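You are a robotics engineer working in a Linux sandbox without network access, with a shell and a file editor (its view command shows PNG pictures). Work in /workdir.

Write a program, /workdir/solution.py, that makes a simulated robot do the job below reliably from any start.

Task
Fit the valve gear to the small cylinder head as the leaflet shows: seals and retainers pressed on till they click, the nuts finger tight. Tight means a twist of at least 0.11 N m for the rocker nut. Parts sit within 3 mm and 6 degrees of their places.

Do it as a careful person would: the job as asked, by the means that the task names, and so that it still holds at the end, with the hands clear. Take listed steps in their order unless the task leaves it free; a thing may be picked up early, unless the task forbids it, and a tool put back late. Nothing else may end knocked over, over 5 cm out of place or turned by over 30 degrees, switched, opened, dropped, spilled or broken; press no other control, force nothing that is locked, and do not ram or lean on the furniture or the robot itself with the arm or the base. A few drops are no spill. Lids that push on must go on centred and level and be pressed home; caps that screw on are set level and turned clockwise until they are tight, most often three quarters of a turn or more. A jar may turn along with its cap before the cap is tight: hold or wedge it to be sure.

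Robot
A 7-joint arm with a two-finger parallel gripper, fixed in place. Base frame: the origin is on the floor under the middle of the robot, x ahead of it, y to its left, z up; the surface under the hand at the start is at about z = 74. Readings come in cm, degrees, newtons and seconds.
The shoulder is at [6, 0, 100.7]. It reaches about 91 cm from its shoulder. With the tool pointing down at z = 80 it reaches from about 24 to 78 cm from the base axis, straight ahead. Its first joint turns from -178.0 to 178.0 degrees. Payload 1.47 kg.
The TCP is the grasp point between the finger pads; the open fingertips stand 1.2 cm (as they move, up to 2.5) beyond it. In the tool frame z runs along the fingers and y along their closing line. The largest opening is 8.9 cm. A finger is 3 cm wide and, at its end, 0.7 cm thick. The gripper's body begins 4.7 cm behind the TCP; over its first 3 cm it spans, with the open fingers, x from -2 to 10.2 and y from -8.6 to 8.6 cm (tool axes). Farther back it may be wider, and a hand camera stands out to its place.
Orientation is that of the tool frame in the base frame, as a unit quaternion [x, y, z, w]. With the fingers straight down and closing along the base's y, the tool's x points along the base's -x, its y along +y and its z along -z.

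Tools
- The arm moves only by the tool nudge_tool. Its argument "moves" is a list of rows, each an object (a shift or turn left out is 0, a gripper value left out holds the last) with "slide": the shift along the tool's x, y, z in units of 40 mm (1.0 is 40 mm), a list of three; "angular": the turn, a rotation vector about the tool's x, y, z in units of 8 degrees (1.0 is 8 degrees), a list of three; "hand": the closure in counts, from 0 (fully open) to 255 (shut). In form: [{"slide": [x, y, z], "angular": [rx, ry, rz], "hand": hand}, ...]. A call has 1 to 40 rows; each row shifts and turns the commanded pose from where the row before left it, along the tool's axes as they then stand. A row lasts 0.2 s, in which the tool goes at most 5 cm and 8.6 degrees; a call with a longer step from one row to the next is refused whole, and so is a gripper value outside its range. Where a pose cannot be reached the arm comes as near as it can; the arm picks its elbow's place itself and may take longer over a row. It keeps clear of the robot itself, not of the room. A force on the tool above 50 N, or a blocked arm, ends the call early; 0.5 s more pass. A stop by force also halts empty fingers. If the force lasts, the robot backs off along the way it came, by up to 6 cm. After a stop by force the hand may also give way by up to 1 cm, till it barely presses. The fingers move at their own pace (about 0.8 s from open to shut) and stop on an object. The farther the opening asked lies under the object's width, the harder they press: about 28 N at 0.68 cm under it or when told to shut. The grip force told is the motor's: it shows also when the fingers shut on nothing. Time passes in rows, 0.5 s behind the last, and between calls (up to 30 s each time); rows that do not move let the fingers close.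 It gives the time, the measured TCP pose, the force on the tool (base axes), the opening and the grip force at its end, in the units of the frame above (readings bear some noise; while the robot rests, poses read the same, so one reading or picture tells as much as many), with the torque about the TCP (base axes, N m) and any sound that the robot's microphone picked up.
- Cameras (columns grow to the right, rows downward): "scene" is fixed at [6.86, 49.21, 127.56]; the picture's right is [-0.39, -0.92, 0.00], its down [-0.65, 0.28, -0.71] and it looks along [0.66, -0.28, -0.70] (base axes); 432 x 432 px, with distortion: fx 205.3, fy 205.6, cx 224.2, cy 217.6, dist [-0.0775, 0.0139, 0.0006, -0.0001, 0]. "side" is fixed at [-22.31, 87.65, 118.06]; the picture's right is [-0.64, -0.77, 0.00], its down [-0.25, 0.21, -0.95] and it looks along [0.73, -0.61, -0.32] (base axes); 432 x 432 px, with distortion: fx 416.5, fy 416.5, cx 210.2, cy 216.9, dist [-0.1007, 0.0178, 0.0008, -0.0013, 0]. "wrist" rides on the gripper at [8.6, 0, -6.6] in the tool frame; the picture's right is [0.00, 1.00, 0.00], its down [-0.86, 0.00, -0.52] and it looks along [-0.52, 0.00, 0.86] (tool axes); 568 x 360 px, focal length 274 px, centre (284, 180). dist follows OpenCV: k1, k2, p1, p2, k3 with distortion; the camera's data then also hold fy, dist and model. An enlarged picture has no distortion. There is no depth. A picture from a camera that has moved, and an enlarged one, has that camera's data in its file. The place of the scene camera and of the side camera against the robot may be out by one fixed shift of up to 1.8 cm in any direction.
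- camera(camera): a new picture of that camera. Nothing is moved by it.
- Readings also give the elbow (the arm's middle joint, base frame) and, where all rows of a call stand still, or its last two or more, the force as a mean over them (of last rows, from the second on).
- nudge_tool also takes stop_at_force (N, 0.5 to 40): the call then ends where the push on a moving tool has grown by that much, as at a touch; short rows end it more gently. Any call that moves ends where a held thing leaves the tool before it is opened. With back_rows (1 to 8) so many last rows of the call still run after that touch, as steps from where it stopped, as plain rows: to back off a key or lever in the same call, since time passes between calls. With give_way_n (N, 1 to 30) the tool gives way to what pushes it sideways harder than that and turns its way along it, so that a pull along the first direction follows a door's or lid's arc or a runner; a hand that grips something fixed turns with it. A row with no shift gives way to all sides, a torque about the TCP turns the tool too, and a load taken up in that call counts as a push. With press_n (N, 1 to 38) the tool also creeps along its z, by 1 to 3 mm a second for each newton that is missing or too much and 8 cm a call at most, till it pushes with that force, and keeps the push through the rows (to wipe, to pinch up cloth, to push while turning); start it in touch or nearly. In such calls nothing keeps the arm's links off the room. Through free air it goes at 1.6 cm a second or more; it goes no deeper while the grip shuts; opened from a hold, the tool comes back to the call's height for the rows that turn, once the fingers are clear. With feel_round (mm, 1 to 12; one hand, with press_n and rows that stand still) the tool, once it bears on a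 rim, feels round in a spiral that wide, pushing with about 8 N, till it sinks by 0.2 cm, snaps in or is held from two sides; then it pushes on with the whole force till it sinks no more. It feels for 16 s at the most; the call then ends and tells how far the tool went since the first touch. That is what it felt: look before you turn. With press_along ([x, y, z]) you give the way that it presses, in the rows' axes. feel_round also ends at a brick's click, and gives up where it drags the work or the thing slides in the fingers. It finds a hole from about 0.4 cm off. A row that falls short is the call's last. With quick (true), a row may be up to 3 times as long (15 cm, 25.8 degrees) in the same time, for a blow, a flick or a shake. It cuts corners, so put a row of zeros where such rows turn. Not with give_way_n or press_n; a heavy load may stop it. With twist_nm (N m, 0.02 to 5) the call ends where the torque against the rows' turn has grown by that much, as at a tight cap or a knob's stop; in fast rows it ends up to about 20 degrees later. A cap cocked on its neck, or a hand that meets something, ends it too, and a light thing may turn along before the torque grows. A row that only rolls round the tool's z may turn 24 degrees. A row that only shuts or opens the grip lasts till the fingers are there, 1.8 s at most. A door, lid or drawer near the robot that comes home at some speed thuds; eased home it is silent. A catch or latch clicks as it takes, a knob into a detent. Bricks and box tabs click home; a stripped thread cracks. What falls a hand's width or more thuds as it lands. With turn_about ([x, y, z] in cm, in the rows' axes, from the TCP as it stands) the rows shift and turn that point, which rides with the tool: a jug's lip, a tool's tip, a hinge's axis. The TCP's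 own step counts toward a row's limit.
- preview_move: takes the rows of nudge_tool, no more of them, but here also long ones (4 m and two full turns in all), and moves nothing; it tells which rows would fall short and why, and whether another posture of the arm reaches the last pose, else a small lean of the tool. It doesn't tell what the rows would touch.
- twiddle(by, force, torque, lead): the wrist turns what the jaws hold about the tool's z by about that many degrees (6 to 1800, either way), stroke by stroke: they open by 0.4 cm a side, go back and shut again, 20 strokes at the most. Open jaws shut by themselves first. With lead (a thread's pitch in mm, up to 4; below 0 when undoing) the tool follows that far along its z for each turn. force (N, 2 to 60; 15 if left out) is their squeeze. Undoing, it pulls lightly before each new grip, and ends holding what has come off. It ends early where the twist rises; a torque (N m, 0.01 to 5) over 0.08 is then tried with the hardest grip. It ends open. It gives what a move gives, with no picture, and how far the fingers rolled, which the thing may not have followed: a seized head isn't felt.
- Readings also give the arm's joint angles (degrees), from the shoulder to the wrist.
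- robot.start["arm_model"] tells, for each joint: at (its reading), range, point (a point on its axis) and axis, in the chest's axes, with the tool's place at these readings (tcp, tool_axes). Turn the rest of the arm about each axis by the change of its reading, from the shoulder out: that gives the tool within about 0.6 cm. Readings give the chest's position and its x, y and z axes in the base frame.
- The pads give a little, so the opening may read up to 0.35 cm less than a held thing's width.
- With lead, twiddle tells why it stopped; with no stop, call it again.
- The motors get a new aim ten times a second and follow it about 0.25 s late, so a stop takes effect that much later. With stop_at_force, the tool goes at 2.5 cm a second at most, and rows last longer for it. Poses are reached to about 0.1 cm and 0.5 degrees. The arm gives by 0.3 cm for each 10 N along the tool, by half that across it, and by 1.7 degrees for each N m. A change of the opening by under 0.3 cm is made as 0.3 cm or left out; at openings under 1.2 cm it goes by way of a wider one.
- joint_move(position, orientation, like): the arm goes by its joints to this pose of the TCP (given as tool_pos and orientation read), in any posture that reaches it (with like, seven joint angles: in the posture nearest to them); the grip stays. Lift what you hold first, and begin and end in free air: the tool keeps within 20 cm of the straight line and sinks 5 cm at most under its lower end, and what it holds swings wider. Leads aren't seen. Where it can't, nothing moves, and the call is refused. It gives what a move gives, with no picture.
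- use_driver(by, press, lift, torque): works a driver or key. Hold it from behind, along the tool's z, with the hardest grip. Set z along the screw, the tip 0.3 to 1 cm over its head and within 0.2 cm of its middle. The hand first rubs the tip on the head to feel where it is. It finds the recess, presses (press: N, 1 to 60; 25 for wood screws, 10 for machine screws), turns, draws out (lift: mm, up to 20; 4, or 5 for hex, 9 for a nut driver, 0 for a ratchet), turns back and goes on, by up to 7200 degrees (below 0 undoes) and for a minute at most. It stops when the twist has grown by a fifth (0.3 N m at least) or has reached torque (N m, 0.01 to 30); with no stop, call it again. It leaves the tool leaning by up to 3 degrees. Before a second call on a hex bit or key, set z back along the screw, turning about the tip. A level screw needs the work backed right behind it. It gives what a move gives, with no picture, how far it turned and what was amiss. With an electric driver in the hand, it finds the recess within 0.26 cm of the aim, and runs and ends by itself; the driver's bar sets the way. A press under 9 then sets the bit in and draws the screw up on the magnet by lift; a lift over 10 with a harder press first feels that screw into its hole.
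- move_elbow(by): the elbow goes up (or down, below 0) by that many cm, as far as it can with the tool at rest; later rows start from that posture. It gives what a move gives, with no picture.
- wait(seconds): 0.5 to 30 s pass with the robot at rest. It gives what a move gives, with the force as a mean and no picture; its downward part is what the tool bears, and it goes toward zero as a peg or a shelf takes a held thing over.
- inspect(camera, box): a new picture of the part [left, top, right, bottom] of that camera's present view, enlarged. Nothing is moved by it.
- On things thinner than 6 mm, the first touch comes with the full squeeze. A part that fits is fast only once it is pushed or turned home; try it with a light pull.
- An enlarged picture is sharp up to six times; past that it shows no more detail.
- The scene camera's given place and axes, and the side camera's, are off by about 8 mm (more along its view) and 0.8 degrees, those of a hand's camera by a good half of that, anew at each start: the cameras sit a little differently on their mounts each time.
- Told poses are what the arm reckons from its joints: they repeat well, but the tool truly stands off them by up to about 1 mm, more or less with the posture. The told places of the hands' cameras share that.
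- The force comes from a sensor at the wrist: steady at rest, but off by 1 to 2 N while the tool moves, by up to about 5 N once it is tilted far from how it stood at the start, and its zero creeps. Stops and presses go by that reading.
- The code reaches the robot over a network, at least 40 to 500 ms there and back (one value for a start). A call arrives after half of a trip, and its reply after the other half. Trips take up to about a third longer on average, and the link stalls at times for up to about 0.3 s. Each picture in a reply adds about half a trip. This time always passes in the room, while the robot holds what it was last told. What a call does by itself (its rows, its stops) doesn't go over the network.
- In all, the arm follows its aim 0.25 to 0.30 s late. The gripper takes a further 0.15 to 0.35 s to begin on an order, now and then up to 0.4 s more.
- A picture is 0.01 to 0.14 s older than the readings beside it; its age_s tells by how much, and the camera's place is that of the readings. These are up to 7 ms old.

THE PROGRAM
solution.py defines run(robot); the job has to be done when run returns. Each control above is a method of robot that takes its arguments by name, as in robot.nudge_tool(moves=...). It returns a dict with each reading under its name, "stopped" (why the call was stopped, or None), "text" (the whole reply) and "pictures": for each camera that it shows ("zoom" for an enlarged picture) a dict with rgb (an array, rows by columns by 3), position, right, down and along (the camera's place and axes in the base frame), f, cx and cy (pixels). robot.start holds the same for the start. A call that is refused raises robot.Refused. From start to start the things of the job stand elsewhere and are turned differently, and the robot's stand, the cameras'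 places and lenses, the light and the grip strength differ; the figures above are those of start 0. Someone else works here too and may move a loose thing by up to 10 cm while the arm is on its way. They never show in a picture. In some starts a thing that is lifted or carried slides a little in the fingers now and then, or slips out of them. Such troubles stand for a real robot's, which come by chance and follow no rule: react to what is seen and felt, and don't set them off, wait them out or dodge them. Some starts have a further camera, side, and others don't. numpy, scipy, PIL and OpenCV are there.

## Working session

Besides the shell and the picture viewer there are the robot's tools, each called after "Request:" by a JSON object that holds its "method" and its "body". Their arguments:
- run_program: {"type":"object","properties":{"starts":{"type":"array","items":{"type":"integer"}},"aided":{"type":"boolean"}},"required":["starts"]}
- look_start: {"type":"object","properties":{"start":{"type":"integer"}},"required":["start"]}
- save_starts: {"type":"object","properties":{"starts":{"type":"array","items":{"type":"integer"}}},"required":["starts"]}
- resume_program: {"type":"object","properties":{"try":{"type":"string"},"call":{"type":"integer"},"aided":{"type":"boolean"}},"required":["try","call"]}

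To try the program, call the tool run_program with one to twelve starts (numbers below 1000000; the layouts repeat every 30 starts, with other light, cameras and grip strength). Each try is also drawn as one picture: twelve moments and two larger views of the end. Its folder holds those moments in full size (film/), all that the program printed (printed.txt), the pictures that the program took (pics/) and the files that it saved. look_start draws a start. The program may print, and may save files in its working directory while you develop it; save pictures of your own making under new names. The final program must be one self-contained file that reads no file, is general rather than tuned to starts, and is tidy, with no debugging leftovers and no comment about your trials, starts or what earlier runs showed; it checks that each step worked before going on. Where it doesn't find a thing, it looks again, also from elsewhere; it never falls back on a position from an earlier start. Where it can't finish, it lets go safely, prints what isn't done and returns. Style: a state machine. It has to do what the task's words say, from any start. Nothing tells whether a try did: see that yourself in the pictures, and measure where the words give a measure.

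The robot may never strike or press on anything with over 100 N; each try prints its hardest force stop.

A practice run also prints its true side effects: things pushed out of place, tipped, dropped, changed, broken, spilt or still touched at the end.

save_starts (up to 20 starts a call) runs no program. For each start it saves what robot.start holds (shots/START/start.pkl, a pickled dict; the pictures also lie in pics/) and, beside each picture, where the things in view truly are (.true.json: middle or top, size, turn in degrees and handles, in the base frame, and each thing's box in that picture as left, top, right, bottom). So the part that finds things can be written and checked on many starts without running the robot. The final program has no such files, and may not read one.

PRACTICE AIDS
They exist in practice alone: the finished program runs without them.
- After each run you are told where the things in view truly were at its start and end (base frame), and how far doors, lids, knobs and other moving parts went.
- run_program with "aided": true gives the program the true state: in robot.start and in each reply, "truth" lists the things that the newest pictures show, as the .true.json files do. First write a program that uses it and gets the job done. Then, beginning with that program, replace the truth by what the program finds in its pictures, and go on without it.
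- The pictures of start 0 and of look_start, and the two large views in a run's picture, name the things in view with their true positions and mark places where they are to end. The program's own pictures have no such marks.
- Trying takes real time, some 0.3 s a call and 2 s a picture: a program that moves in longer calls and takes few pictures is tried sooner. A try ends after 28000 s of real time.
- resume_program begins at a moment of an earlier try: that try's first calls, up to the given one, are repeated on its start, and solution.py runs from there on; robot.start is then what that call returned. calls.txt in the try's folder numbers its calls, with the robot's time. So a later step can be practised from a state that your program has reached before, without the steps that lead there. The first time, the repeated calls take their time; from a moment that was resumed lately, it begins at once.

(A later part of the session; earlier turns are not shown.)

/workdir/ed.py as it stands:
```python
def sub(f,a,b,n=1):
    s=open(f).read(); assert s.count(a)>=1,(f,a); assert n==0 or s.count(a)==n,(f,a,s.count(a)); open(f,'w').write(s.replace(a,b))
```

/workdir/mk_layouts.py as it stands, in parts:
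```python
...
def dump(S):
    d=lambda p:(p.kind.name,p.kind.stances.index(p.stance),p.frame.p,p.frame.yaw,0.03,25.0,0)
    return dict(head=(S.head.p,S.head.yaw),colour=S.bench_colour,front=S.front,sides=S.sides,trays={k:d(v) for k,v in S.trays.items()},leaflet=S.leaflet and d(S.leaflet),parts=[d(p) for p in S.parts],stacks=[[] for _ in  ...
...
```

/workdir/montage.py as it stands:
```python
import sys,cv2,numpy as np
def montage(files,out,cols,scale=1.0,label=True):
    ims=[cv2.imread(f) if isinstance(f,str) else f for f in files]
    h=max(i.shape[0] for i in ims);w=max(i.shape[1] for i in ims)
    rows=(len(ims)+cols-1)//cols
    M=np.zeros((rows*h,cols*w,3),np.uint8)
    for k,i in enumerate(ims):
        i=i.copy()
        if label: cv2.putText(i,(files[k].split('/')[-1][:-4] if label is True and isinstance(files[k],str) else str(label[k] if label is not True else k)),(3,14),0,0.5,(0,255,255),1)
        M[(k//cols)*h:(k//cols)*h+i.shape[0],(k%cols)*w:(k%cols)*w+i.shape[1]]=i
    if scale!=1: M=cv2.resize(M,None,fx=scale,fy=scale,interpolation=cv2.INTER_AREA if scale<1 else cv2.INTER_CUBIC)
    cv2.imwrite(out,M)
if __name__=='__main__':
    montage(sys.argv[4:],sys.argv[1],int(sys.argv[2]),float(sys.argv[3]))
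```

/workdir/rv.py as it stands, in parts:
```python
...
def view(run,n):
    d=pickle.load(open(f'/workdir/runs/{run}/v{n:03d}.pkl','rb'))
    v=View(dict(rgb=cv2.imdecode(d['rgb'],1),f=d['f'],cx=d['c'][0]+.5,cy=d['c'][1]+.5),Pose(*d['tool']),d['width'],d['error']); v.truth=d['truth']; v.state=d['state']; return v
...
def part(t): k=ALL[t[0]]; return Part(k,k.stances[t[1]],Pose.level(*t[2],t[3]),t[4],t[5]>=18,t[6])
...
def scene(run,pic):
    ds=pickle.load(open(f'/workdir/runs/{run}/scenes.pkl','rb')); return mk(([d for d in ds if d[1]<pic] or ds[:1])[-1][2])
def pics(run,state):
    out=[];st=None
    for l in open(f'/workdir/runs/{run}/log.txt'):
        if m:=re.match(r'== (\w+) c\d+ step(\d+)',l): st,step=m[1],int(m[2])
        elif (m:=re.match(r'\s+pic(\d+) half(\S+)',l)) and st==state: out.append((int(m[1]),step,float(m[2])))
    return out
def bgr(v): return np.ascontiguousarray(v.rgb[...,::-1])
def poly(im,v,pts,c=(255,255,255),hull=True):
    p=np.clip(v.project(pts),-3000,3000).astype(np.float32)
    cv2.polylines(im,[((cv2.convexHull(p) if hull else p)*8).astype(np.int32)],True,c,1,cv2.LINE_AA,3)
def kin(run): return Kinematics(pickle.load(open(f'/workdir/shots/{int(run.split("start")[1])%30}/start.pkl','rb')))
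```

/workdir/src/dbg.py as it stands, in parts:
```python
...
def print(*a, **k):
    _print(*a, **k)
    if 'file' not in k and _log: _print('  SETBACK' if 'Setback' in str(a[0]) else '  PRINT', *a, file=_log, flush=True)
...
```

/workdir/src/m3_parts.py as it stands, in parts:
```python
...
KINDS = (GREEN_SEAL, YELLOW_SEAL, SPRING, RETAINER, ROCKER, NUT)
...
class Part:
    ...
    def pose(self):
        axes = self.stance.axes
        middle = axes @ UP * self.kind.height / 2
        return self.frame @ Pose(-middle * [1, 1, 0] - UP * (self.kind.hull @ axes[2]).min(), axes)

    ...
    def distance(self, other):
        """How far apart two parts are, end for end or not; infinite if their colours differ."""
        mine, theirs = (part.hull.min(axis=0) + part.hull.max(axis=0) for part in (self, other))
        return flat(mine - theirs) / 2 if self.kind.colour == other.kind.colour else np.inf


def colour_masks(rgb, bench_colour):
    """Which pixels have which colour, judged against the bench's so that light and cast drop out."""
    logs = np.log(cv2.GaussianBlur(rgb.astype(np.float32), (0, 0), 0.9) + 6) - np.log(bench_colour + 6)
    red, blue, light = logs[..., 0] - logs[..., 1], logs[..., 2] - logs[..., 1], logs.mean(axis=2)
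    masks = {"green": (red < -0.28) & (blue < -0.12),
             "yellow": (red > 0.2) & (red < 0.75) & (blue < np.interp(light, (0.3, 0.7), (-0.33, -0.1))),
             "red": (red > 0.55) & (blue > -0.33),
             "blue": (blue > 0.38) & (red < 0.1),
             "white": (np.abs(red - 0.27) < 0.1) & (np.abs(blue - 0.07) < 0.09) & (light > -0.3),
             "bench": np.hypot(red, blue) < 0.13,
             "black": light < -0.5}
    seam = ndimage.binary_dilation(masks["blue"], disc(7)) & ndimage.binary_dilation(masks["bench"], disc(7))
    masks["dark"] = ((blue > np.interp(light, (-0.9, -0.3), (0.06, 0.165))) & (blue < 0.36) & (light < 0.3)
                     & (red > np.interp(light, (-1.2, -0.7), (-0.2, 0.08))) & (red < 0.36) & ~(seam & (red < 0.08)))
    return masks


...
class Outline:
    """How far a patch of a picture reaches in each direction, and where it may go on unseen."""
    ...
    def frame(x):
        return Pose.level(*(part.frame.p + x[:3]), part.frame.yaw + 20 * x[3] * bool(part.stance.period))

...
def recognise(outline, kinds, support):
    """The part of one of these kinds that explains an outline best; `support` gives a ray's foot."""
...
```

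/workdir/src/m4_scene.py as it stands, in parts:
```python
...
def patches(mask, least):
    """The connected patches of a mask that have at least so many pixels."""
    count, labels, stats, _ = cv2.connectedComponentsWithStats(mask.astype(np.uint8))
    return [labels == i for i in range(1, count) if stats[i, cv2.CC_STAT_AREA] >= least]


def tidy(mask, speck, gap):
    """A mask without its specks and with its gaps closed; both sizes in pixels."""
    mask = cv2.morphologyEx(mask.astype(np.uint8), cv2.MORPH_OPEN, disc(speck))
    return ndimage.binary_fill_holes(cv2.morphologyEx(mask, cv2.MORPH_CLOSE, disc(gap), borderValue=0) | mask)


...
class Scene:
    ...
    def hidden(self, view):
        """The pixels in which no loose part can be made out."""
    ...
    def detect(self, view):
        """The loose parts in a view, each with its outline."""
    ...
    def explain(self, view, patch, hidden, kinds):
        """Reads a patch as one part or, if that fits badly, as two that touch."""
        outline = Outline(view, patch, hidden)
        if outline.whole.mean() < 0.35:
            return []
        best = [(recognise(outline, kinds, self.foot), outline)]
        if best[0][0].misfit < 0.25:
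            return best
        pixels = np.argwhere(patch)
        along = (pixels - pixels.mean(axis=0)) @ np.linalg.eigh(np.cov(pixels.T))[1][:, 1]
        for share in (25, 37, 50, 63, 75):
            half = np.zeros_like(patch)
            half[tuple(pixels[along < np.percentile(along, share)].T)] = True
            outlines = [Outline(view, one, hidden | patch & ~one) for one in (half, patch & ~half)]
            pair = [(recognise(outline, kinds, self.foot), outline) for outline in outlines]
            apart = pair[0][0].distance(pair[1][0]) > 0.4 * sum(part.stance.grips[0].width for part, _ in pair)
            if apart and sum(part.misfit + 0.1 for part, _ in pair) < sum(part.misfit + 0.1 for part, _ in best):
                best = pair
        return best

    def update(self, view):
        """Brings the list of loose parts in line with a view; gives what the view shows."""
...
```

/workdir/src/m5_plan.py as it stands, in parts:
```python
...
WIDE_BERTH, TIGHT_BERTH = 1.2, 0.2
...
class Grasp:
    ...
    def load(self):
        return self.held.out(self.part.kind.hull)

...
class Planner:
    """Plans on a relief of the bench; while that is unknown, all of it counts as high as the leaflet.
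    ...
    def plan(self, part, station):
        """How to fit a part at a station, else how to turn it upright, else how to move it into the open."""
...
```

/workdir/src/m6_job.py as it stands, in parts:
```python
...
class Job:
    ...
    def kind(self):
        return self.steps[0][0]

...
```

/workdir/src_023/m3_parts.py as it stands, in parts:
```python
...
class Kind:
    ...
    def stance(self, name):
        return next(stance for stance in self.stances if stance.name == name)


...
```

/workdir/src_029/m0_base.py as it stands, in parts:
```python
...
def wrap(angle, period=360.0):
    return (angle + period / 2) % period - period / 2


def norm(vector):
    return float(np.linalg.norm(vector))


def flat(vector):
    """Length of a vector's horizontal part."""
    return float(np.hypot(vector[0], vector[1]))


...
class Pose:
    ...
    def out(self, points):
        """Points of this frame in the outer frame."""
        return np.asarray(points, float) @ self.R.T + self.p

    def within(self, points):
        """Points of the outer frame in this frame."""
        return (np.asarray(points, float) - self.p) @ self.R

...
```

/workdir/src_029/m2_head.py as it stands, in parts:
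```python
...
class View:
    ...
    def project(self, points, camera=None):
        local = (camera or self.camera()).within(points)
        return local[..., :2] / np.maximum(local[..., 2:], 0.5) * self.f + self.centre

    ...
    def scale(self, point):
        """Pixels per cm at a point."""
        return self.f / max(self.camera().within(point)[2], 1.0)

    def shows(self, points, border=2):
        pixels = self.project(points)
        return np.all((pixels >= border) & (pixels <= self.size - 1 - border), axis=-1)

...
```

View /workdir/v/f30.png

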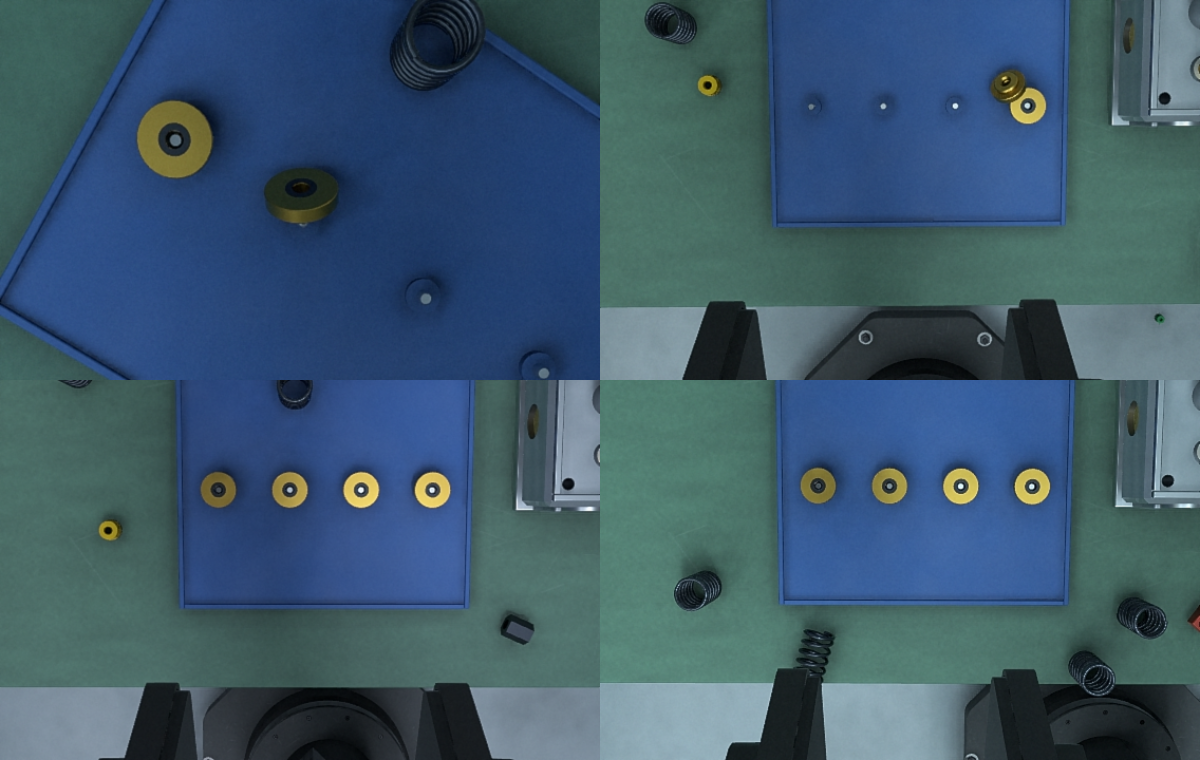

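```bash
cd /workdir && export OMP_NUM_THREADS=1 OPENBLAS_NUM_THREADS=1 && cat > t_f31.py <<'P'
from rv import *
ims=[]
for run,ns,pt in (('030_start166',[127,128,210,211,212,106,117],[-4.39,31.11,1.9]),('030_start170',[119,129,132,147],[-3.51,21.4,2.1])):
  for n in ns:
    v=view(run,n); S=scene(run,n); P=S.bench.out(pt)
    if not v.shows(P[None]).all(): print(run,n,'not shown'); continue
    f=S.detect(v)
    print(run,n,round(v.scale(P),1),[(p.kind.name,p.stance.name,np.round(S.bench.within(p.frame.p),2).tolist(),round(p.misfit,2),p.sure) for p,o in f if flat(p.frame.p-P)<4])
    m=colour_masks(v.rgb,S.bench_colour)
    c=v.project(P[None])[0]; s=v.scale(P)*3.2
    im=bgr(v); ov=im.copy(); ov[m['yellow']]=(0,255,255); ov[m['dark']]=(255,0,255); ov[m['green']]=(0,255,0)
    for p,o in f: poly(ov,v,p.hull)
    M=np.array([[120/s,0,120-c[0]*120/s],[0,120/s,120-c[1]*120/s]])
    ims.append(np.vstack([cv2.warpAffine(i,M,(240,240)) for i in (im,ov)]))
while len(ims)%6: ims.append(ims[0]*0)
cv2.imwrite('v/f31.png',np.vstack([np.hstack(ims[i:i+6]) for i in range(0,len(ims),6)]))
P
python3 t_f31.py
```

```text
030_start166 127 25.9 []
030_start166 128 12.9 []
030_start166 210 25.6 []
030_start166 211 12.8 [('nut', 'up', [-4.06, 31.36, 0.8], 0.33, False)]
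030_start166 212 25.6 []
030_start166 106 12.6 []
030_start166 117 not shown
030_start170 119 12.7 [('retainer', 'down', [-4.39, 20.37, 1.28], 0.63, False)]
030_start170 129 12.7 [('retainer', 'down', [-4.63, 20.5, 1.28], 0.61, False)]
030_start170 132 12.7 [('retainer', 'down', [-4.31, 20.6, 1.28], 0.55, False)]
030_start170 147 12.7 [('retainer', 'down', [-4.4, 20.41, 1.28], 0.62, False)]
```

View /workdir/v/f31.png

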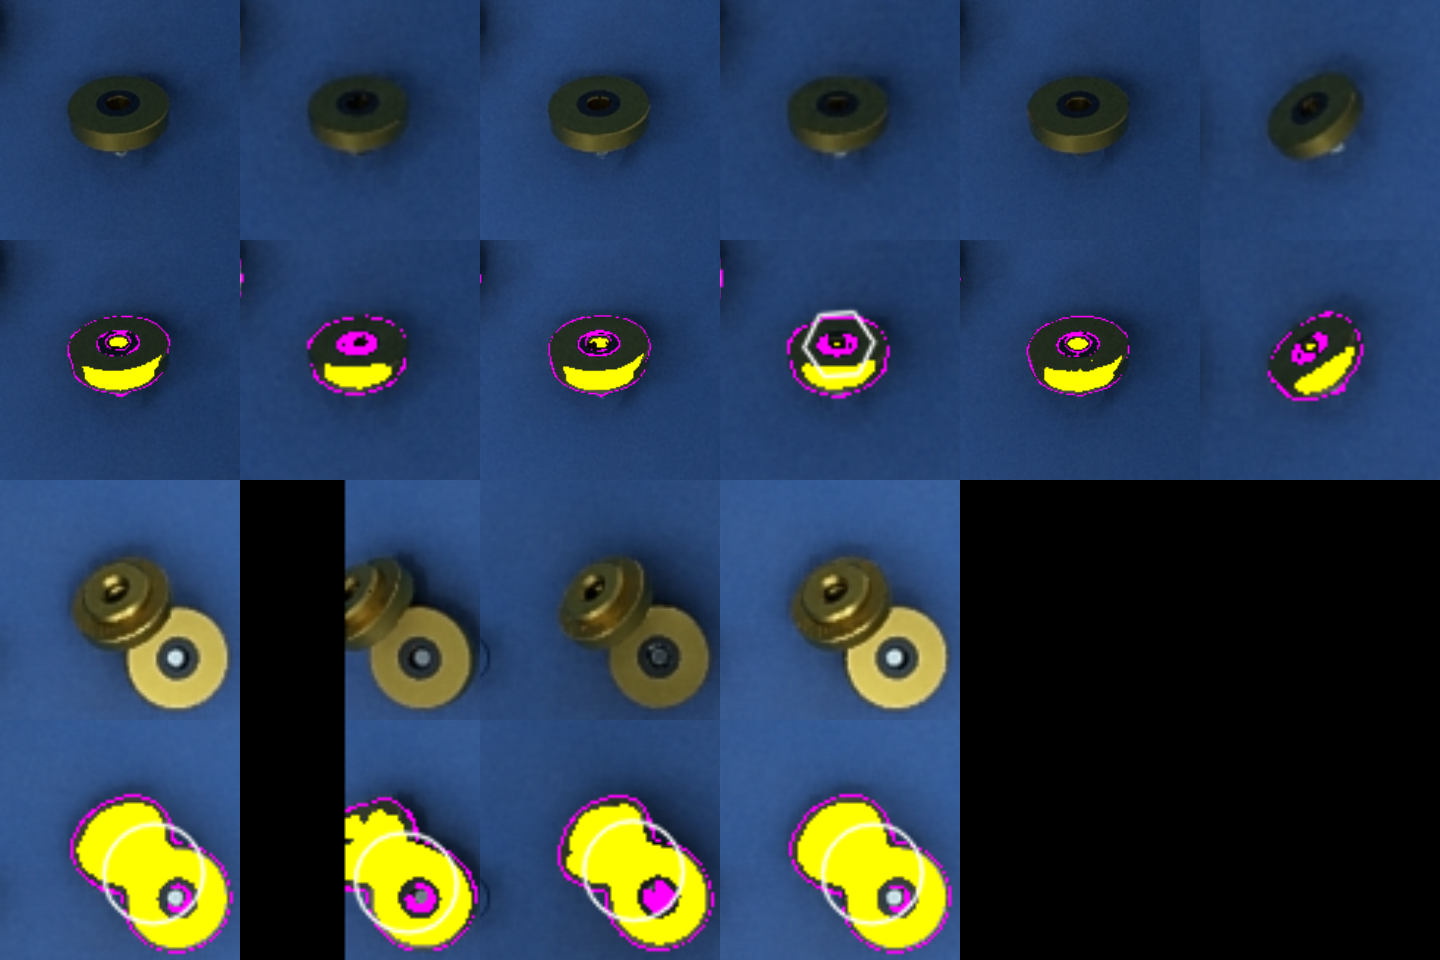

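```bash
cd /workdir && export OMP_NUM_THREADS=1 OPENBLAS_NUM_THREADS=1 && cat > t_f32.py <<'P'
from rv import *
v=view('030_start166',127); S=scene('030_start166',127)
logs = np.log(cv2.GaussianBlur(v.rgb.astype(np.float32), (0, 0), 0.9) + 6) - np.log(S.bench_colour + 6)
c=v.project(S.bench.out([-4.39,31.11,1.9])[None])[0].astype(int)
print(S.bench_colour)
for dy in range(-30,30,5):
    print(dy,[ (round(float(l[0]-l[1]),2),round(float(l[2]-l[1]),2),round(float(l.mean()),2)) for l in logs[c[1]+dy,c[0]-30:c[0]+31:15]])
run='030_start170'
for n in (119,132,147):
    v=view(run,n); S=scene(run,n); P=S.bench.out([-3.51,21.4,2.1])
    masks=colour_masks(v.rgb,S.bench_colour); hidden=S.hidden(v); scale=v.scale(P)
    mask = tidy(masks['yellow'] & ~hidden, 3, 0.35 * scale)
    c=v.project(P[None])[0].astype(int)
    patch=[p for p in patches(mask,50) if p[c[1],c[0]]][0]
    kinds=[k for k in KINDS if k.colour=='yellow']
    pixels = np.argwhere(patch)
    along = (pixels - pixels.mean(axis=0)) @ np.linalg.eigh(np.cov(pixels.T))[1][:, 1]
    for share in (25, 37, 50, 63, 75):
            half = np.zeros_like(patch)
            half[tuple(pixels[along < np.percentile(along, share)].T)] = True
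            outlines = [Outline(v, one, hidden | patch & ~one) for one in (half, patch & ~half)]
            pair = [(recognise(outline, kinds, S.foot), outline) for outline in outlines]
            print(n,share,round(pair[0][0].distance(pair[1][0]),2),[(p.kind.name,p.stance.name,np.round(S.bench.within(p.frame.p),2).tolist(),round(p.misfit,2)) for p,o in pair])
P
python3 t_f32.py
```

```text
[51.34 83.54 77.98]
-30 [(-0.08, 0.57, -0.15), (-0.02, 0.48, -0.34), (0.07, 0.2, -0.59), (-0.01, 0.41, -0.67), (-0.09, 0.58, -0.49)]
-25 [(-0.06, 0.56, -0.24), (0.17, -0.2, -0.68), (0.19, -0.21, -0.69), (0.2, -0.23, -0.67), (-0.18, 0.61, -0.79)]
-20 [(0.08, 0.28, -0.44), (0.2, -0.2, -0.62), (0.08, 0.15, -0.98), (0.21, -0.23, -0.63), (0.11, 0.18, -0.63)]
-15 [(0.21, -0.21, -0.61), (0.11, 0.08, -0.88), (0.51, -0.49, -0.76), (0.22, -0.17, -0.65), (0.21, -0.23, -0.68)]
-10 [(0.2, -0.23, -0.62), (0.03, 0.41, -1.24), (0.56, -0.55, -1.55), (0.21, -0.13, -0.61), (0.22, -0.23, -0.67)]
-5 [(0.18, -0.24, -0.63), (0.21, -0.14, -0.62), (-0.05, 0.44, -1.28), (0.22, -0.26, -0.66), (0.26, -0.27, -0.58)]
0 [(0.24, -0.23, -0.63), (0.2, -0.25, -0.67), (0.19, -0.25, -0.65), (0.21, -0.25, -0.65), (0.18, -0.11, -0.73)]
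5 [(0.23, -0.13, -0.54), (0.2, -0.27, -0.65), (0.2, -0.25, -0.67), (0.31, -0.41, -0.62), (0.07, 0.06, -0.76)]
10 [(0.19, 0.0, -0.5), (0.47, -0.53, -0.12), (0.44, -0.5, -0.16), (0.42, -0.62, -0.44), (-0.01, 0.42, -0.52)]
15 [(0.01, 0.48, -0.24), (0.49, -0.6, -0.12), (0.5, -0.65, -0.17), (0.43, -0.57, -0.41), (-0.05, 0.58, -0.43)]
20 [(-0.06, 0.56, -0.21), (0.42, -0.11, -0.11), (0.47, -0.52, -0.12), (0.14, 0.36, -0.46), (-0.1, 0.59, -0.36)]
25 [(-0.07, 0.57, -0.18), (-0.03, 0.55, -0.35), (0.2, 0.29, 0.06), (-0.08, 0.55, -0.44), (-0.12, 0.59, -0.28)]
119 25 1.27 [('retainer', 'down', [-3.78, 20.98, 0.8], 0.05), ('retainer', 'down', [-4.69, 20.09, 1.28], 0.5)]
119 37 1.57 [('retainer', 'down', [-3.77, 20.98, 0.8], 0.09), ('retainer', 'up', [-4.95, 19.95, 1.27], 0.14)]
119 50 1.63 [('retainer', 'down', [-3.81, 20.96, 0.8], 0.07), ('retainer', 'up', [-5.03, 19.89, 1.27], 0.02)]
119 63 1.39 [('retainer', 'down', [-3.96, 20.77, 0.81], 0.41), ('retainer', 'up', [-5.03, 19.89, 1.27], 0.01)]
119 75 1.1 [('retainer', 'down', [-4.14, 20.53, 0.81], 0.58), ('retainer', 'up', [-5.03, 19.89, 1.27], 0.01)]
132 25 1.23 [('retainer', 'up', [-4.96, 19.93, 1.27], 0.02), ('retainer', 'down', [-4.13, 20.82, 0.81], 0.49)]
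132 37 1.51 [('retainer', 'up', [-4.95, 19.92, 1.27], 0.03), ('retainer', 'down', [-3.92, 21.02, 0.81], 0.28)]
132 50 1.64 [('retainer', 'up', [-4.94, 19.92, 1.27], 0.04), ('retainer', 'down', [-3.81, 21.1, 0.8], 0.06)]
132 63 1.62 [('retainer', 'up', [-4.93, 19.95, 1.27], 0.07), ('retainer', 'down', [-3.82, 21.14, 0.8], 0.09)]
132 75 1.24 [('retainer', 'down', [-4.69, 20.25, 1.28], 0.38), ('retainer', 'down', [-3.82, 21.13, 0.8], 0.03)]
147 25 1.1 [('retainer', 'up', [-5.03, 19.92, 1.27], 0.01), ('retainer', 'down', [-4.15, 20.57, 0.81], 0.57)]
147 37 1.38 [('retainer', 'up', [-5.03, 19.92, 1.27], 0.01), ('retainer', 'down', [-3.94, 20.78, 0.81], 0.39)]
147 50 1.63 [('retainer', 'up', [-5.03, 19.92, 1.27], 0.02), ('retainer', 'down', [-3.78, 20.97, 0.8], 0.08)]
147 63 1.55 [('retainer', 'up', [-4.94, 20.0, 1.27], 0.16), ('retainer', 'down', [-3.75, 21.0, 0.8], 0.07)]
147 75 1.28 [('retainer', 'down', [-4.69, 20.13, 1.28], 0.48), ('retainer', 'down', [-3.77, 21.02, 0.8], 0.02)]
```

```bash
cd /workdir && cat src/m5_plan.py
```

```text
# ---------------------------------------------------------------------------------------------
# Planning grasps and ways that keep clear of everything
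# ---------------------------------------------------------------------------------------------

HOVER = 9.0
SPARE_OPENING, LEAST_SPARE = 1.3, 0.7
PAD_CLEARANCE = 0.13
WIDE_BERTH, TIGHT_BERTH = 1.2, 0.2
LEAST_TILT, MOST_TILT = -35, 55
EASY_MARGIN, LEAST_MARGIN = 16.0, 4.0
MOST_SPIN = 155.0
CELL, CELLS = 0.2, 600
BALL = np.r_[ring(1.0, 0, 8), ring(0.7, -0.7, 8), [-UP]]


def lattice(xs, ys, zs, step):
    """Points that fill a box."""
    return box(*(np.linspace(a, b, int(abs(b - a) / step) + 2) for a, b in (xs, ys, zs)))


@functools.cache
def finger_points(width):
    return np.concatenate([lattice(*ranges, 0.45) for ranges in finger_boxes(width)])


@functools.cache
def body_points(width):
    """The fingers' links, the gripper's body, its camera and the wrist in the tool frame."""
    knuckle = (width / 2 + 1.6, tip_reach(width) - 4.6)
    elbow = np.interp(width, (2.2, OPEN), (6.1, 8.6)), np.interp(width, (2.2, OPEN), (-4.5, -6.9))
    links = [box(np.linspace(-1.3, 1.3, 4), (-y, y), [z]) for y, z in np.linspace(knuckle, elbow, 8)]
    palm = lattice((-2.0, 2.0), (-5.1, 5.1), (-4.7, -4.7), 0.8)[::2]
    bodies = (((-2.2, 2.2), (-5.1, 5.1), (-8.0, -6.4)), ((-5.3, 3.6), (-5.1, 5.1), (-15.5, -8.0)),
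              ((8.0, 10.4), (-1.2, 1.2), (-9.4, -7.0)), ((3.0, 9.0), (-1.2, 1.2), (-12.5, -9.4)))
    return np.concatenate([*links, palm, *(lattice(*ranges, 2.0) for ranges in bodies), ring(5.5, (-16, -20, -24), 16)])


def hand_points(width):
    return np.r_[finger_points(round(width, 1))[::5], body_points(round(width, 1))]


def looking(point, distance, yaw, tilt):
    """The tool's pose from which the hand camera sees a point well above the fingers."""
    axes = hand_axes(yaw, tilt)
    sight = axes @ CAMERA_MOUNT.R @ turn([12, 0, 0])[:, 2]
    return Pose(point - distance * sight - axes @ CAMERA_MOUNT.p, axes)


@dataclass
class Grasp:
    """The tool's pose round a part; `held` is the part's pose in the tool frame."""
    part: Part
    width: float
    opening: float
    yaw: float
    tilt: float
    pose: Pose
    held: Pose

    @property
    def load(self):
        return self.held.out(self.part.kind.hull)

    @property
    def least_width(self):
        """The opening below which the jaws can't be holding the part."""
        return min(1.0, self.part.kind.height - 0.2)

    def raise_by(self, height):
        self.pose = self.pose.shifted(height * UP)
        self.held = self.held.shifted(-height * self.pose.R[2])

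    def landing(self, pose):
        """The part as it should come to rest on the bench when it is let go at a pose of the tool."""
        kind, placed = self.part.kind, pose @ self.held
        stance = kind.nearest_stance(placed.R)
        frame = Pose.level(*placed.out(UP * kind.height / 2)[:2], BENCH_Z, bearing(placed.R @ stance.axes[0]))
        return Part(kind, stance, frame, misfit=np.inf)


@dataclass(frozen=True)
class Style:
    """How a grasp may depart from the proper one. A `loose` one, which only moves a part, may be higher up.

    It may also be `aside` of the part's middle, or `skew`, so that the part turns into line as the jaws shut.
    """
    loose: bool = False
    aside: float = 0.0
    skew: float = 0.0
    spare: float = SPARE_OPENING

    def suits(self, part, grip):
        if grip.width > 3:
            return self.loose and not self.skew and abs(self.aside) < 1
        return abs(self.aside) < 1 or part.kind is ROCKER


LOOSE_STYLES = sorted((Style(True, side * aside, way * skew, spare) for aside in (0, 0.9, 2.2) for skew in (0, 20, 40)
                       for side in (1, -1)[:1 + bool(aside)] for way in (1, -1)[:1 + bool(skew)]
                       for spare in (SPARE_OPENING, LEAST_SPARE)),
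                      key=lambda style: style.aside ** 2 + abs(style.skew) / 20 - 4 * style.spare)


def grasp_of(part, grip, yaw, tilt, style):
    """A grasp, and by how much it could be raised and still hold.

    The part's middle lies just within the pads, whose lowest corner stays above its support.
    """
    height = part.middle[2] - part.frame.p[2] - (part.kind.seat.lift if part.stance.name == "up" else PAD_CLEARANCE)
    sine, cosine = abs(np.sin(np.radians(tilt))), np.cos(np.radians(tilt))
    depth = max(0.15, (height - 1.55 * sine) / cosine)
    across = -np.sign(tilt) * (1.55 - (height - depth * cosine) / sine) if tilt else 0.0
    axes = hand_axes(yaw, tilt)
    middle = part.middle + grip.offset * heading(part.frame.yaw + grip.angle) + style.aside * heading(yaw)
    pose = Pose(middle - axes @ [across, 0, tip_reach(grip.width) - depth], axes)
    skew = np.radians(abs(style.skew))
    span = min(grip.width / np.cos(skew) + (3.1 + 2 * abs(style.aside)) * np.tan(skew), np.ptp(part.hull @ axes[:, 1]))
    aligned = part.at(part.frame @ Pose.level(0, 0, 0, style.skew))
    grasp = Grasp(part, grip.width, min(max(span, grip.width) + style.spare, OPEN), yaw, tilt, pose,
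                  pose.inverse() @ aligned.pose)
    return grasp, max(0.0, depth - 0.25 if grip.curved else depth + np.ptp(part.hull[:, 2]) / 2 - 0.45)


@dataclass
class Plan:
    """A grasp and, unless the part goes onto the head, the pose and the tilt in which to let go of it."""
    grasp: Grasp
    release: Pose = None
    tilt: float = 0.0


def seated(grasp, head, station):
    """The tool's pose in which the grasped part sits in its place."""
    part = grasp.part
    axes = hand_axes(head.yaw + (grasp.yaw - part.frame.yaw if part.kind is ROCKER else 0.0))
    return Pose(head.out([part.kind.seat.x, STATIONS[station], part.kind.seat.z]) - axes @ grasp.held.p, axes)


def obstacles(scene, moving):
    """Bodies that stand for everything but the part `moving`; each counts as a column up to its top."""
    wall = scene.bench.out(box((scene.front + 59, 90), (-90, 90), [70]))
    hulls = [wall, *map(scene.head.out, CASTING), *scene.posts()]
    for colour, tray in scene.trays.items():
        x, y = TRAY.hull[-1, :2]
        level = Pose.level(*tray.frame.p[:2], 0.0, tray.frame.yaw)
        hulls += map(level.out, [box((-x, x), (-y, y), [TRAY_FLOOR]), *rim(x, y, 0.4, TRAY_RIM)])
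        hulls += [ring(PEG_RADII[colour], PEG_TOP, 12, centre=peg[:2]) for peg in scene.pegs(colour)
                  if not (moving and flat(peg - moving.frame.p) < 0.7)]
    if scene.leaflet:
        depth, half, (lean, _, height) = LEAFLET.hull[:, 0].max(), LEAFLET.hull[:, 1].max(), LEAFLET.hull[-1]
        hulls += [scene.leaflet.frame.out(box((lean * share - 0.3, depth), (-half, half), [height * (share + 0.05)]))
                  for share in np.arange(0, 1, 0.05)]
    for part in scene.parts:
        if part is not moving:
            hulls.append(part.hull + UP * (part.kind is not RETAINER and scene.on_rim(part)))
            if part.kind.colour == "dark" and not part.sure:
                hulls.append(part.frame.out(SPRING.hull))
    return hulls


class Planner:
    """Plans on a relief of the bench; while that is unknown, all of it counts as high as the leaflet.

    The hand's body keeps a distance of `berth` from everything.
    """

    def __init__(self, model, scene=None, moving=None, berth=WIDE_BERTH):
        self.model, self.scene, self.berth = model, scene, berth
        relief = np.full((2 * CELLS + 1,) * 2, BENCH_Z if scene else LEAFLET.height + BENCH_Z, np.float32)
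        hulls = [ring(9.0, 108, centre=model.shoulder[:2])] + (obstacles(scene, moving) if scene else [])
        for hull in sorted(hulls, key=lambda hull: hull[:, 2].max()):
            corners = cv2.convexHull(np.rint(hull[:, :2] / CELL + CELLS).astype(np.int32))
            cv2.fillConvexPoly(relief, corners, float(hull[:, 2].max()))
        self.fine, self.wide = (cv2.dilate(relief, disc(2 * round(gap / CELL) + 1)) for gap in (TIGHT_BERTH, berth))

    @staticmethod
    def lookup(grid, points):
        cells = np.clip(np.rint(points[:, :2] / CELL).astype(int) + CELLS, 0, 2 * CELLS)
        return grid[cells[:, 1], cells[:, 0]]

    def headroom(self, points, relief):
        return float((points[:, 2] - self.lookup(relief, points)).min())

    def arm_headroom(self, joints, points=np.zeros((0, 3))):
        """How far the forearm, and these points of the tool frame, stay above everything."""
        pose, links, _ = self.model.forward(joints)
        balls = [links[5] + (links[3] - links[5]) * share + 7 * BALL for share in (0.0, 0.25, 0.5)]
        return self.headroom(np.concatenate(balls + [pose.out(points)]), self.wide)

    def reaches(self, pose, margin=EASY_MARGIN, hover=HOVER):
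        """Whether the arm can come down to a pose from above with its joints `margin` within their ranges."""
        if abs(wrap(pose.yaw - bearing(pose.p - self.model.shoulder))) > MOST_SPIN - margin:
            return False
        above = self.model.solve(pose.shifted(hover * UP), margin=margin)
        joints = None if above is None else self.model.solve(pose, above, margin)
        return joints is not None and self.arm_headroom(joints) > 0.5

    def fits(self, pose, width, opening, relief):
        """By how much the hand has to be raised so that it can open and shut at a pose."""
        widths = np.linspace(width, opening, int((opening - width) / 1.5) + 2).round(1)
        fingers = pose.out(np.concatenate([finger_points(width) for width in widths]))
        body = pose.out(np.r_[body_points(widths[0]), body_points(widths[-1])])
        return max(0.0, 0.05 - self.headroom(fingers, relief), 0.4 * self.berth - self.headroom(body, self.wide))

    def raised(self, joints, height):
        """The nearest posture with the tool at least at a height, drawn in if it can't be reached otherwise."""
        pose = self.model.forward(joints)[0]
        inward = -heading(bearing(pose.p - self.model.shoulder))
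        for way in (0, 6, 12) if pose.p[2] < height else ():
            higher = self.model.solve(pose.shifted((height - pose.p[2]) * UP + way * inward), joints)
            if higher is not None:
                return higher
        return joints

    def short_cut(self, start, end, inward):
        """Postures between two that keep the tool nearer to the robot than a plain swing, but over the bench."""
        for joints in np.linspace(start, end, 4)[1:3] if inward and self.scene else ():
            pose = self.model.forward(joints)[0]
            pose = pose.shifted(-inward * heading(bearing(pose.p - self.model.shoulder)))
            joints = self.model.solve(pose, joints)
            if joints is not None and self.scene.bench.within(pose.p)[0] > self.scene.front + 8:
                yield joints

    def stops(self, start, end, sag):
        """Postures on the way between two; from one to the next the tool sinks by `sag` at most and turns little."""
        places = np.array([self.model.forward(joints)[0].p for joints in np.linspace(start, end, 5)])
        bulge = np.linalg.norm(places - np.linspace(places[0], places[-1], 5), axis=1).max()
        dip = places[[0, -1], 2].min() - places[:, 2].min()
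        if max(dip, bulge / 4, np.abs(end - start).max() / 100) < sag:
            return [end]
        return self.stops(start, (start + end) / 2, sag) + self.stops((start + end) / 2, end, sag)

    def route(self, start, end, points, sag):
        """Postures by way of which the arm takes these points of the tool from one posture to another, or None."""
        margin = min(2.5, self.arm_headroom(start, points) - 0.4, self.arm_headroom(end, points) - 0.4)
        for height, inward in itertools.product((0, 95, 100, 107, 114, 121), (0, 8, 16)):
            first, last = self.raised(start, height), self.raised(end, height)
            chain = (start, first, *self.short_cut(first, last, inward), last, end)
            legs = [(a, b) for a, b in zip(chain, chain[1:]) if a is not b]
            if all(self.arm_headroom(joints, points) > margin
                   for a, b in legs for joints in np.linspace(a, b, int(np.abs(b - a).max() / 2.5) + 2)):
                return [stop for a, b in legs for stop in self.stops(a, b, sag)]
        return None

    def grasps(self, part, tilts, styles=(Style(),), turning=False):
        """Possible grasps that haven't failed yet, the best first."""
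        facing = bearing(part.frame.p - self.model.shoulder) + 70 * part.tries
        for style, margin, tilt, relief in itertools.product(styles, (EASY_MARGIN, LEAST_MARGIN), tilts,
                                                             (self.wide, self.fine)):
            ways = [(grip, part.frame.yaw + grip.angle + side + style.skew) for grip in part.stance.grips
                    for side in (90, -90) if (grip.turns if turning else style.suits(part, grip))]
            for grip, yaw in sorted(ways, key=lambda way: abs(wrap(way[1] - facing)) + 40 * way[0].width):
                grasp, slack = grasp_of(part, grip, yaw, tilt, style)
                higher = self.fits(grasp.pose, grasp.width, grasp.opening, relief)
                if higher <= slack * (style.loose and relief is self.fine):
                    grasp.raise_by(higher)
                    if not self.failed(grasp.pose) and self.reaches(grasp.pose, margin):
                        yield grasp

    def failed(self, pose):
        return any(norm(pose.p - miss.p) < 0.6 and norm(turn_between(pose.R, miss.R)) < 10 for miss in self.scene.misses)

    def fitting(self, part, station):
        """Grasps with which a part can go straight to a station."""
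        for grasp in self.grasps(part, (0,)) if part.stance.name == "up" else ():
            if self.reaches(seated(grasp, self.scene.head, station), LEAST_MARGIN, part.kind.seat.hover):
                yield grasp

    def turning(self, part):
        """Grasps with which a part can be turned towards upright, each with the tilt to end in."""
        ends = {tilt: tilt - np.sign(tilt) * part.stance.swing for tilt in (45, 50, 40, 55, -25, -20, -30, -35)}
        tilts = [tilt for tilt, end in ends.items() if end != tilt and LEAST_TILT <= end <= MOST_TILT]
        for grasp in self.grasps(part, tilts, turning=True):
            if part.kind.reversible or (hand_axes(0, ends[grasp.tilt]) @ grasp.held.R)[2, 2] > part.pose.R[2, 2] + 0.7:
                yield grasp, ends[grasp.tilt]

    def leads_on(self, part, station):
        """Whether a part that comes to rest about like this can be taken a step further."""
        variants = [part.at(part.frame @ Pose.level(*shift, spin)) for shift, spin in zip(ring(0.8, 0, 4), (-15, -5, 15, 5))]
        return all(any(self.fitting(variant, station)) or any(self.turning(variant)) for variant in variants)

    def free_spots(self, near):
        """Places on the bench with room all round; those that are near, easy to reach and far from the edges first."""
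        room = cv2.distanceTransform((self.fine < BENCH_Z + 0.1).astype(np.uint8), cv2.DIST_L2, 3) * CELL
        scene = self.scene
        spots = level_grid(scene.bench, (scene.front, 19), scene.sides, 1.5).reshape(-1, 3)
        x, y, _ = scene.bench.within(spots).T
        inland = np.min([x - scene.front, y - scene.sides[0], scene.sides[1] - y], axis=0)
        space = np.minimum(self.lookup(room, spots), inland - 2)
        reach = np.linalg.norm((spots - self.model.shoulder)[:, :2], axis=1)
        cost = (np.linalg.norm(spots - near, axis=1) / 5 + 3 * np.maximum(abs(reach - 52) - 11, 0)
                - 2 * np.minimum(space, 9) - 0.6 * np.minimum(inland, 22))
        chosen = []
        for index in np.argsort(cost):
            if space[index] > 4.0 and len(chosen) < 10 and all(flat(spots[index] - spot) > 6 for spot in chosen):
                chosen.append(spots[index])
        return chosen

    def has_room(self, grasp, pose):
        """Whether the hand can set its load on the bare bench at a pose, and open there."""
        return (self.lookup(self.wide, pose.out(grasp.load)).max() < BENCH_Z + 0.1
                and self.fits(pose, grasp.width, grasp.opening, self.wide) == 0)

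    def release(self, grasp, tilt, spots, station):
        """A pose with this tilt in which to let go on a free spot, if possible so as to get on to a station; or None."""
        makeshift = None
        for spot, spin in itertools.product(spots, (0, 45, -45, 90, -90, 130, -130)):
            axes = hand_axes(bearing(spot - self.model.shoulder) + spin, tilt)
            lowest = min((grasp.load @ axes[2]).min(), (finger_points(round(grasp.width, 1)) @ axes[2]).min() - PAD_CLEARANCE)
            middle = axes @ grasp.load.mean(axis=0)
            pose = Pose(spot - [middle[0], middle[1], lowest], axes)
            if self.has_room(grasp, pose) and self.reaches(pose):
                if station is None or self.leads_on(grasp.landing(pose), station):
                    return pose
                makeshift = pose
        return makeshift

    def plan(self, part, station):
        """How to fit a part at a station, else how to turn it upright, else how to move it into the open."""
        settled = station is not None and (part.kind is RETAINER or not self.scene.on_rim(part))
        for grasp in self.fitting(part, station) if settled else ():
            return Plan(grasp)
        spots = self.free_spots(part.frame.p)
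        moves = ((grasp, grasp.tilt) for grasp in self.grasps(part, (0, 20, 35, -20, 10, 50), LOOSE_STYLES))
        for grasp, tilt in itertools.chain(self.turning(part) if settled else (), moves):
            release = self.release(grasp, tilt, spots, station)
            if release:
                return Plan(grasp, release, tilt)
        return None
```

```bash
cd /workdir && export OMP_NUM_THREADS=1 OPENBLAS_NUM_THREADS=1 && cp -r src src_030 && cat > t_reg.py <<'P'
# detection regression: python3 t_reg.py out.pkl k n
from rv import *
import os
k,n=int(sys.argv[2]),int(sys.argv[3]); out={}
runs=sorted(os.path.basename(d) for d in glob.glob('runs/026_*'))+['030_start151','030_start153','030_start160','030_start179']
for run in runs[k::n]:
    ps=pics(run,'examine')[::4]+pics(run,'pick')[1::5]+[p for p in pics(run,'survey') if p[2]>0][:6:2]
    for pic,step,half in ps:
        try: v=view(run,pic); S=scene(run,pic)
        except Exception as e: continue
        out[run,pic]=[(p.kind.name,p.stance.name,p.frame.p.round(3).tolist(),round(p.frame.yaw,1),round(p.misfit,3),p.sure) for p,o in S.detect(v)]
pickle.dump(out,open(sys.argv[1],'wb')); print(len(out))
P
(time python3 t_reg.py /tmp/a0.pkl 0 2) 2>&1 | grep -v "^$" | head -2 & python3 t_reg.py /tmp/a1.pkl 1 2; wait
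cat > /tmp/e.py <<'P'
from ed import sub
sub('src/m3_parts.py','''             "yellow": (red > 0.2) & (red < 0.75) & (blue < np.interp(light, (0.3, 0.7), (-0.33, -0.1))),
''','''             "yellow": ((red > np.interp(light, (-0.5, -0.3), (0.1, 0.2))) & (red < 0.75)
                        & (blue < np.interp(light, (-0.5, -0.3, 0.3, 0.7), (-0.14, -0.33, -0.33, -0.1)))),
''')
sub('src/m4_scene.py','''            apart = pair[0][0].distance(pair[1][0]) > 0.4 * sum(part.stance.grips[0].width for part, _ in pair)
''','''            sizes = sum(min(part.stance.grips[0].width, 2 * part.kind.height) for part, _ in pair)
            apart = pair[0][0].distance(pair[1][0]) > 0.4 * sizes
''')
P
PYTHONPATH=. python3 /tmp/e.py; python3 t_f31.py; python3 t_reg.py /tmp/b0.pkl 0 2 & python3 t_reg.py /tmp/b1.pkl 1 2; wait
cat > t_cmp.py <<'P'
import pickle,numpy as np
A={**pickle.load(open('/tmp/a0.pkl','rb')),**pickle.load(open('/tmp/a1.pkl','rb'))};B={**pickle.load(open('/tmp/b0.pkl','rb')),**pickle.load(open('/tmp/b1.pkl','rb'))}
ds=[];n=0
for k in A:
    a,b=list(A[k]),list(B[k])
    for p in a[:]:
        n+=1
        m=[q for q in b if q[:2]==p[:2] and np.linalg.norm(np.subtract(p[2],q[2]))<0.25]
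        if m: a.remove(p); b.remove(m[0]); ds.append((np.linalg.norm(np.subtract(p[2],m[0][2])),m[0][4]-p[4],p[0]))
    if a or b: print(k,a,'->',b)
print(n)
for name in sorted({d[2] for d in ds}):
    d=np.array([x[:2] for x in ds if x[2]==name]); print(name,len(d),np.percentile(d[:,0],[50,90,99,100]).round(3),d[:,1].mean().round(4))
P
python3 t_cmp.py
```

```text
134
real	0m29.692s
137
030_start166 127 25.9 [('retainer', 'side', [-4.41, 31.12, 0.8], 0.19, True)]
030_start166 128 12.9 [('retainer', 'side', [-4.39, 31.14, 1.27], 0.17, False)]
030_start166 210 25.6 [('retainer', 'side', [-4.39, 31.11, 0.8], 0.19, True)]
030_start166 211 12.8 [('retainer', 'side', [-4.4, 31.14, 1.27], 0.16, False)]
030_start166 212 25.6 [('retainer', 'side', [-4.44, 31.11, 0.8], 0.2, True)]
030_start166 106 12.6 [('retainer', 'side', [-4.43, 31.13, 0.8], 0.14, False)]
030_start166 117 not shown
030_start170 119 12.7 [('retainer', 'down', [-3.77, 20.99, 0.8], 0.07, False), ('retainer', 'up', [-5.03, 19.88, 1.27], 0.02, False)]
030_start170 129 12.7 [('retainer', 'up', [-4.97, 19.88, 1.27], 0.04, False), ('retainer', 'down', [-3.81, 21.54, 0.8], 0.05, False)]
030_start170 132 12.7 [('retainer', 'up', [-4.94, 19.91, 1.27], 0.04, False), ('retainer', 'down', [-3.75, 21.16, 0.8], 0.05, False)]
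030_start170 147 12.7 [('retainer', 'down', [-3.77, 21.01, 0.8], 0.08, False), ('retainer', 'up', [-5.03, 19.92, 1.27], 0.02, False)]
134
137
('026_start61', 7) [('yellow seal', 'side', [27.487, 15.475, 73.999], -111.8, 0.079, False)] -> [('yellow seal', 'up', [27.468, 15.516, 74.0], 0.0, 0.046, False)]
('026_start61', 10) [('yellow seal', 'down', [27.329, 15.623, 73.999], 0.0, 0.052, False)] -> [('yellow seal', 'up', [27.318, 15.548, 74.0], 0.0, 0.046, False)]
('026_start70', 9) [('yellow seal', 'down', [43.876, 15.171, 74.0], 0.0, 0.034, False)] -> [('yellow seal', 'up', [43.825, 15.224, 74.001], 0.0, 0.035, False)]
('026_start80', 10) [('yellow seal', 'down', [29.964, 56.969, 74.001], 0.0, 0.036, False)] -> [('yellow seal', 'up', [29.946, 57.019, 74.002], 0.0, 0.054, False)]
('030_start151', 7) [('retainer', 'side', [26.784, 15.102, 74.0], -53.2, 0.071, False)] -> [('yellow seal', 'up', [26.932, 15.331, 74.0], 0.0, 0.023, False)]
('030_start151', 10) [('yellow seal', 'down', [26.652, 15.327, 74.0], 0.0, 0.032, False)] -> [('yellow seal', 'up', [26.661, 15.298, 74.0], 0.0, 0.063, False)]
('030_start153', 117) [('retainer', 'up', [53.183, 0.633, 75.261], 0.0, 0.136, True)] -> [('retainer', 'down', [53.186, 0.65, 75.265], 0.0, 0.079, True)]
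676
green seal 72 [0. 0. 0. 0.] 0.0
nut 155 [0. 0. 0. 0.] 0.0
retainer 147 [0.    0.018 0.066 0.086] 0.0014
rocker arm 116 [0. 0. 0. 0.] 0.0
spring 125 [0.    0.    0.    0.006] -0.0
yellow seal 54 [0.022 0.04  0.084 0.086] 0.0016
```

```bash
cd /workdir && export OMP_NUM_THREADS=1 OPENBLAS_NUM_THREADS=1 && cat > t_cmp2.py <<'P'
import pickle,numpy as np,json,glob
A={**pickle.load(open('/tmp/a0.pkl','rb')),**pickle.load(open('/tmp/a1.pkl','rb'))};B={**pickle.load(open('/tmp/b0.pkl','rb')),**pickle.load(open('/tmp/b1.pkl','rb'))}
def truth(lay):
    out=[]
    for f in glob.glob(f'shots/{lay}/pics/*.true.json'):
        d=json.load(open(f)); d=d['things'] if isinstance(d,dict) and 'things' in d else d
        out+=d
    return out
t=truth(1); print(t[0])
for name,D in (('old',A),('new',B)):
    rows=[]
    for (run,pic),ps in D.items():
        if pic>22: continue
        T=truth(int(run.split('start')[1])%30)
        for p in ps:
            m=[x for x in T if 'yellow' in x['name'] and np.hypot(*(np.array(x['centre'])-p[2])[:2])<1.2]
            if m and p[0] in('yellow seal','retainer'):
                tilt=m[0].get('tilt',0); st='up' if tilt<45 else 'side' if tilt<135 else 'down'
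                rows.append((p[5],st==p[1] and p[0]=='yellow seal',np.hypot(*(np.array(m[0]['centre'])-p[2])[:2]),p[4]))
    r=np.array(rows,float)
    for s in (0,1): q=r[r[:,0]==s]; print(name,'sure',s,len(q),q[:,1:].mean(0).round(3))
P
python3 t_cmp2.py
```

```text
{'name': 'checking spring', 'centre': [51.2, 37.3, 76.2], 'size': [2.6, 2.6, 4.4], 'yaw': 161.0, 'tilt': 0, 'foot_top_z': [74.0, 78.4], 'box': [483, 170, 516, 195]}Traceback (most recent call last):
  File "/workdir/t_cmp2.py", line 21, in <module>
    for s in (0,1): q=r[r[:,0]==s]; print(name,'sure',s,len(q),q[:,1:].mean(0).round(3))
                        ~^^^^^
IndexError: too many indices for array: array is 1-dimensional, but 2 were indexed
```

```bash
cd /workdir && export OMP_NUM_THREADS=1 OPENBLAS_NUM_THREADS=1 && python3 -c "
import json,glob
print({x['name'] for f in glob.glob('shots/1/pics/*.true.json') for x in json.load(open(f))})" ; sed -i "s/'yellow' in x\['name'\]/'seal' in x['name']/" t_cmp2.py; python3 t_cmp2.py | tail -4
```

```text
old sure 0 36 [0.306 0.564 0.044]
old sure 1 10 [1.    0.075 0.031]
new sure 0 36 [0.472 0.557 0.043]
new sure 1 10 [1.    0.061 0.024]Traceback (most recent call last):
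  File "<string>", line 3, in <module>
    print({x['name'] for f in glob.glob('shots/1/pics/*.true.json') for x in json.load(open(f))})
           ~^^^^^^^^
TypeError: string indices must be integers, not 'str'
```

```bash
cd /workdir && export OMP_NUM_THREADS=1 OPENBLAS_NUM_THREADS=1 && cat > t_f33.py <<'P'
from rv import *
for run,n,pt in (('030_start166',127,[-4.39,31.11,1.9]),('030_start166',210,[-4.39,31.11,1.9]),('030_start170',119,[-3.51,21.4,2.1]),('030_start170',119,[-5,19.9,2.1])):
    v=view(run,n); S=scene(run,n); P=S.bench.out(pt); S.update(v); M=kin(run)
    p=min(S.parts,key=lambda p:flat(p.frame.p-P)); p.tries=0
    print(run,p.kind.name,p.stance.name,S.bench.within(p.frame.p),p.pose.R[:,2],[ (t['tilt'],t['yaw']) for t in v.truth if 'retainer' in t['name'] and flat(np.array(t['centre'])-P)<1])
    for berth in (WIDE_BERTH,TIGHT_BERTH):
        pl=Planner(M,S,p,berth).plan(p,0)
        print('  ',pl and (pl.grasp.width,round(pl.grasp.opening,1),pl.grasp.tilt,round(wrap(pl.grasp.yaw-p.frame.yaw)),pl.release is not None,pl.tilt,pl.grasp.held.p))
P
python3 t_f33.py
```

```text
030_start166 retainer side [-4.41 31.12  0.8 ] [0.8 0.6 0. ] [(55, -64.0)]
   (0.9, np.float64(2.2), 0, -90, True, 0, array([0.  , 0.45, 1.28]))
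   (2.7, 4.0, -25, 0, True, np.int64(47), array([-0.41, -0.  ,  2.07]))
030_start166 retainer side [-4.39 31.11  0.8 ] [0.81 0.59 0.  ] [(55, -64.0)]
   (0.9, np.float64(2.2), 0, -90, True, 0, array([0.  , 0.45, 1.28]))
   (2.7, 4.0, -25, 0, True, np.int64(47), array([-0.41,  0.  ,  2.07]))
030_start170 retainer down [-3.77 20.99  0.8 ] [ 0. -0. -1.] [(135, 132.0)]
   (2.7, 4.0, 20, 60, True, 20, array([-1.72,  0.  ,  1.6 ]))
   (2.7, 4.0, 20, 60, True, 20, array([-1.72,  0.  ,  1.6 ]))
030_start170 retainer up [-4.98 19.91  1.27] [0. 0. 1.] []
   (2.7, 4.0, 20, 60, True, 20, array([-1.43,  0.  ,  2.87]))
   (2.7, 4.0, 20, 75, True, 20, array([-1.39,  0.  ,  2.75]))
```

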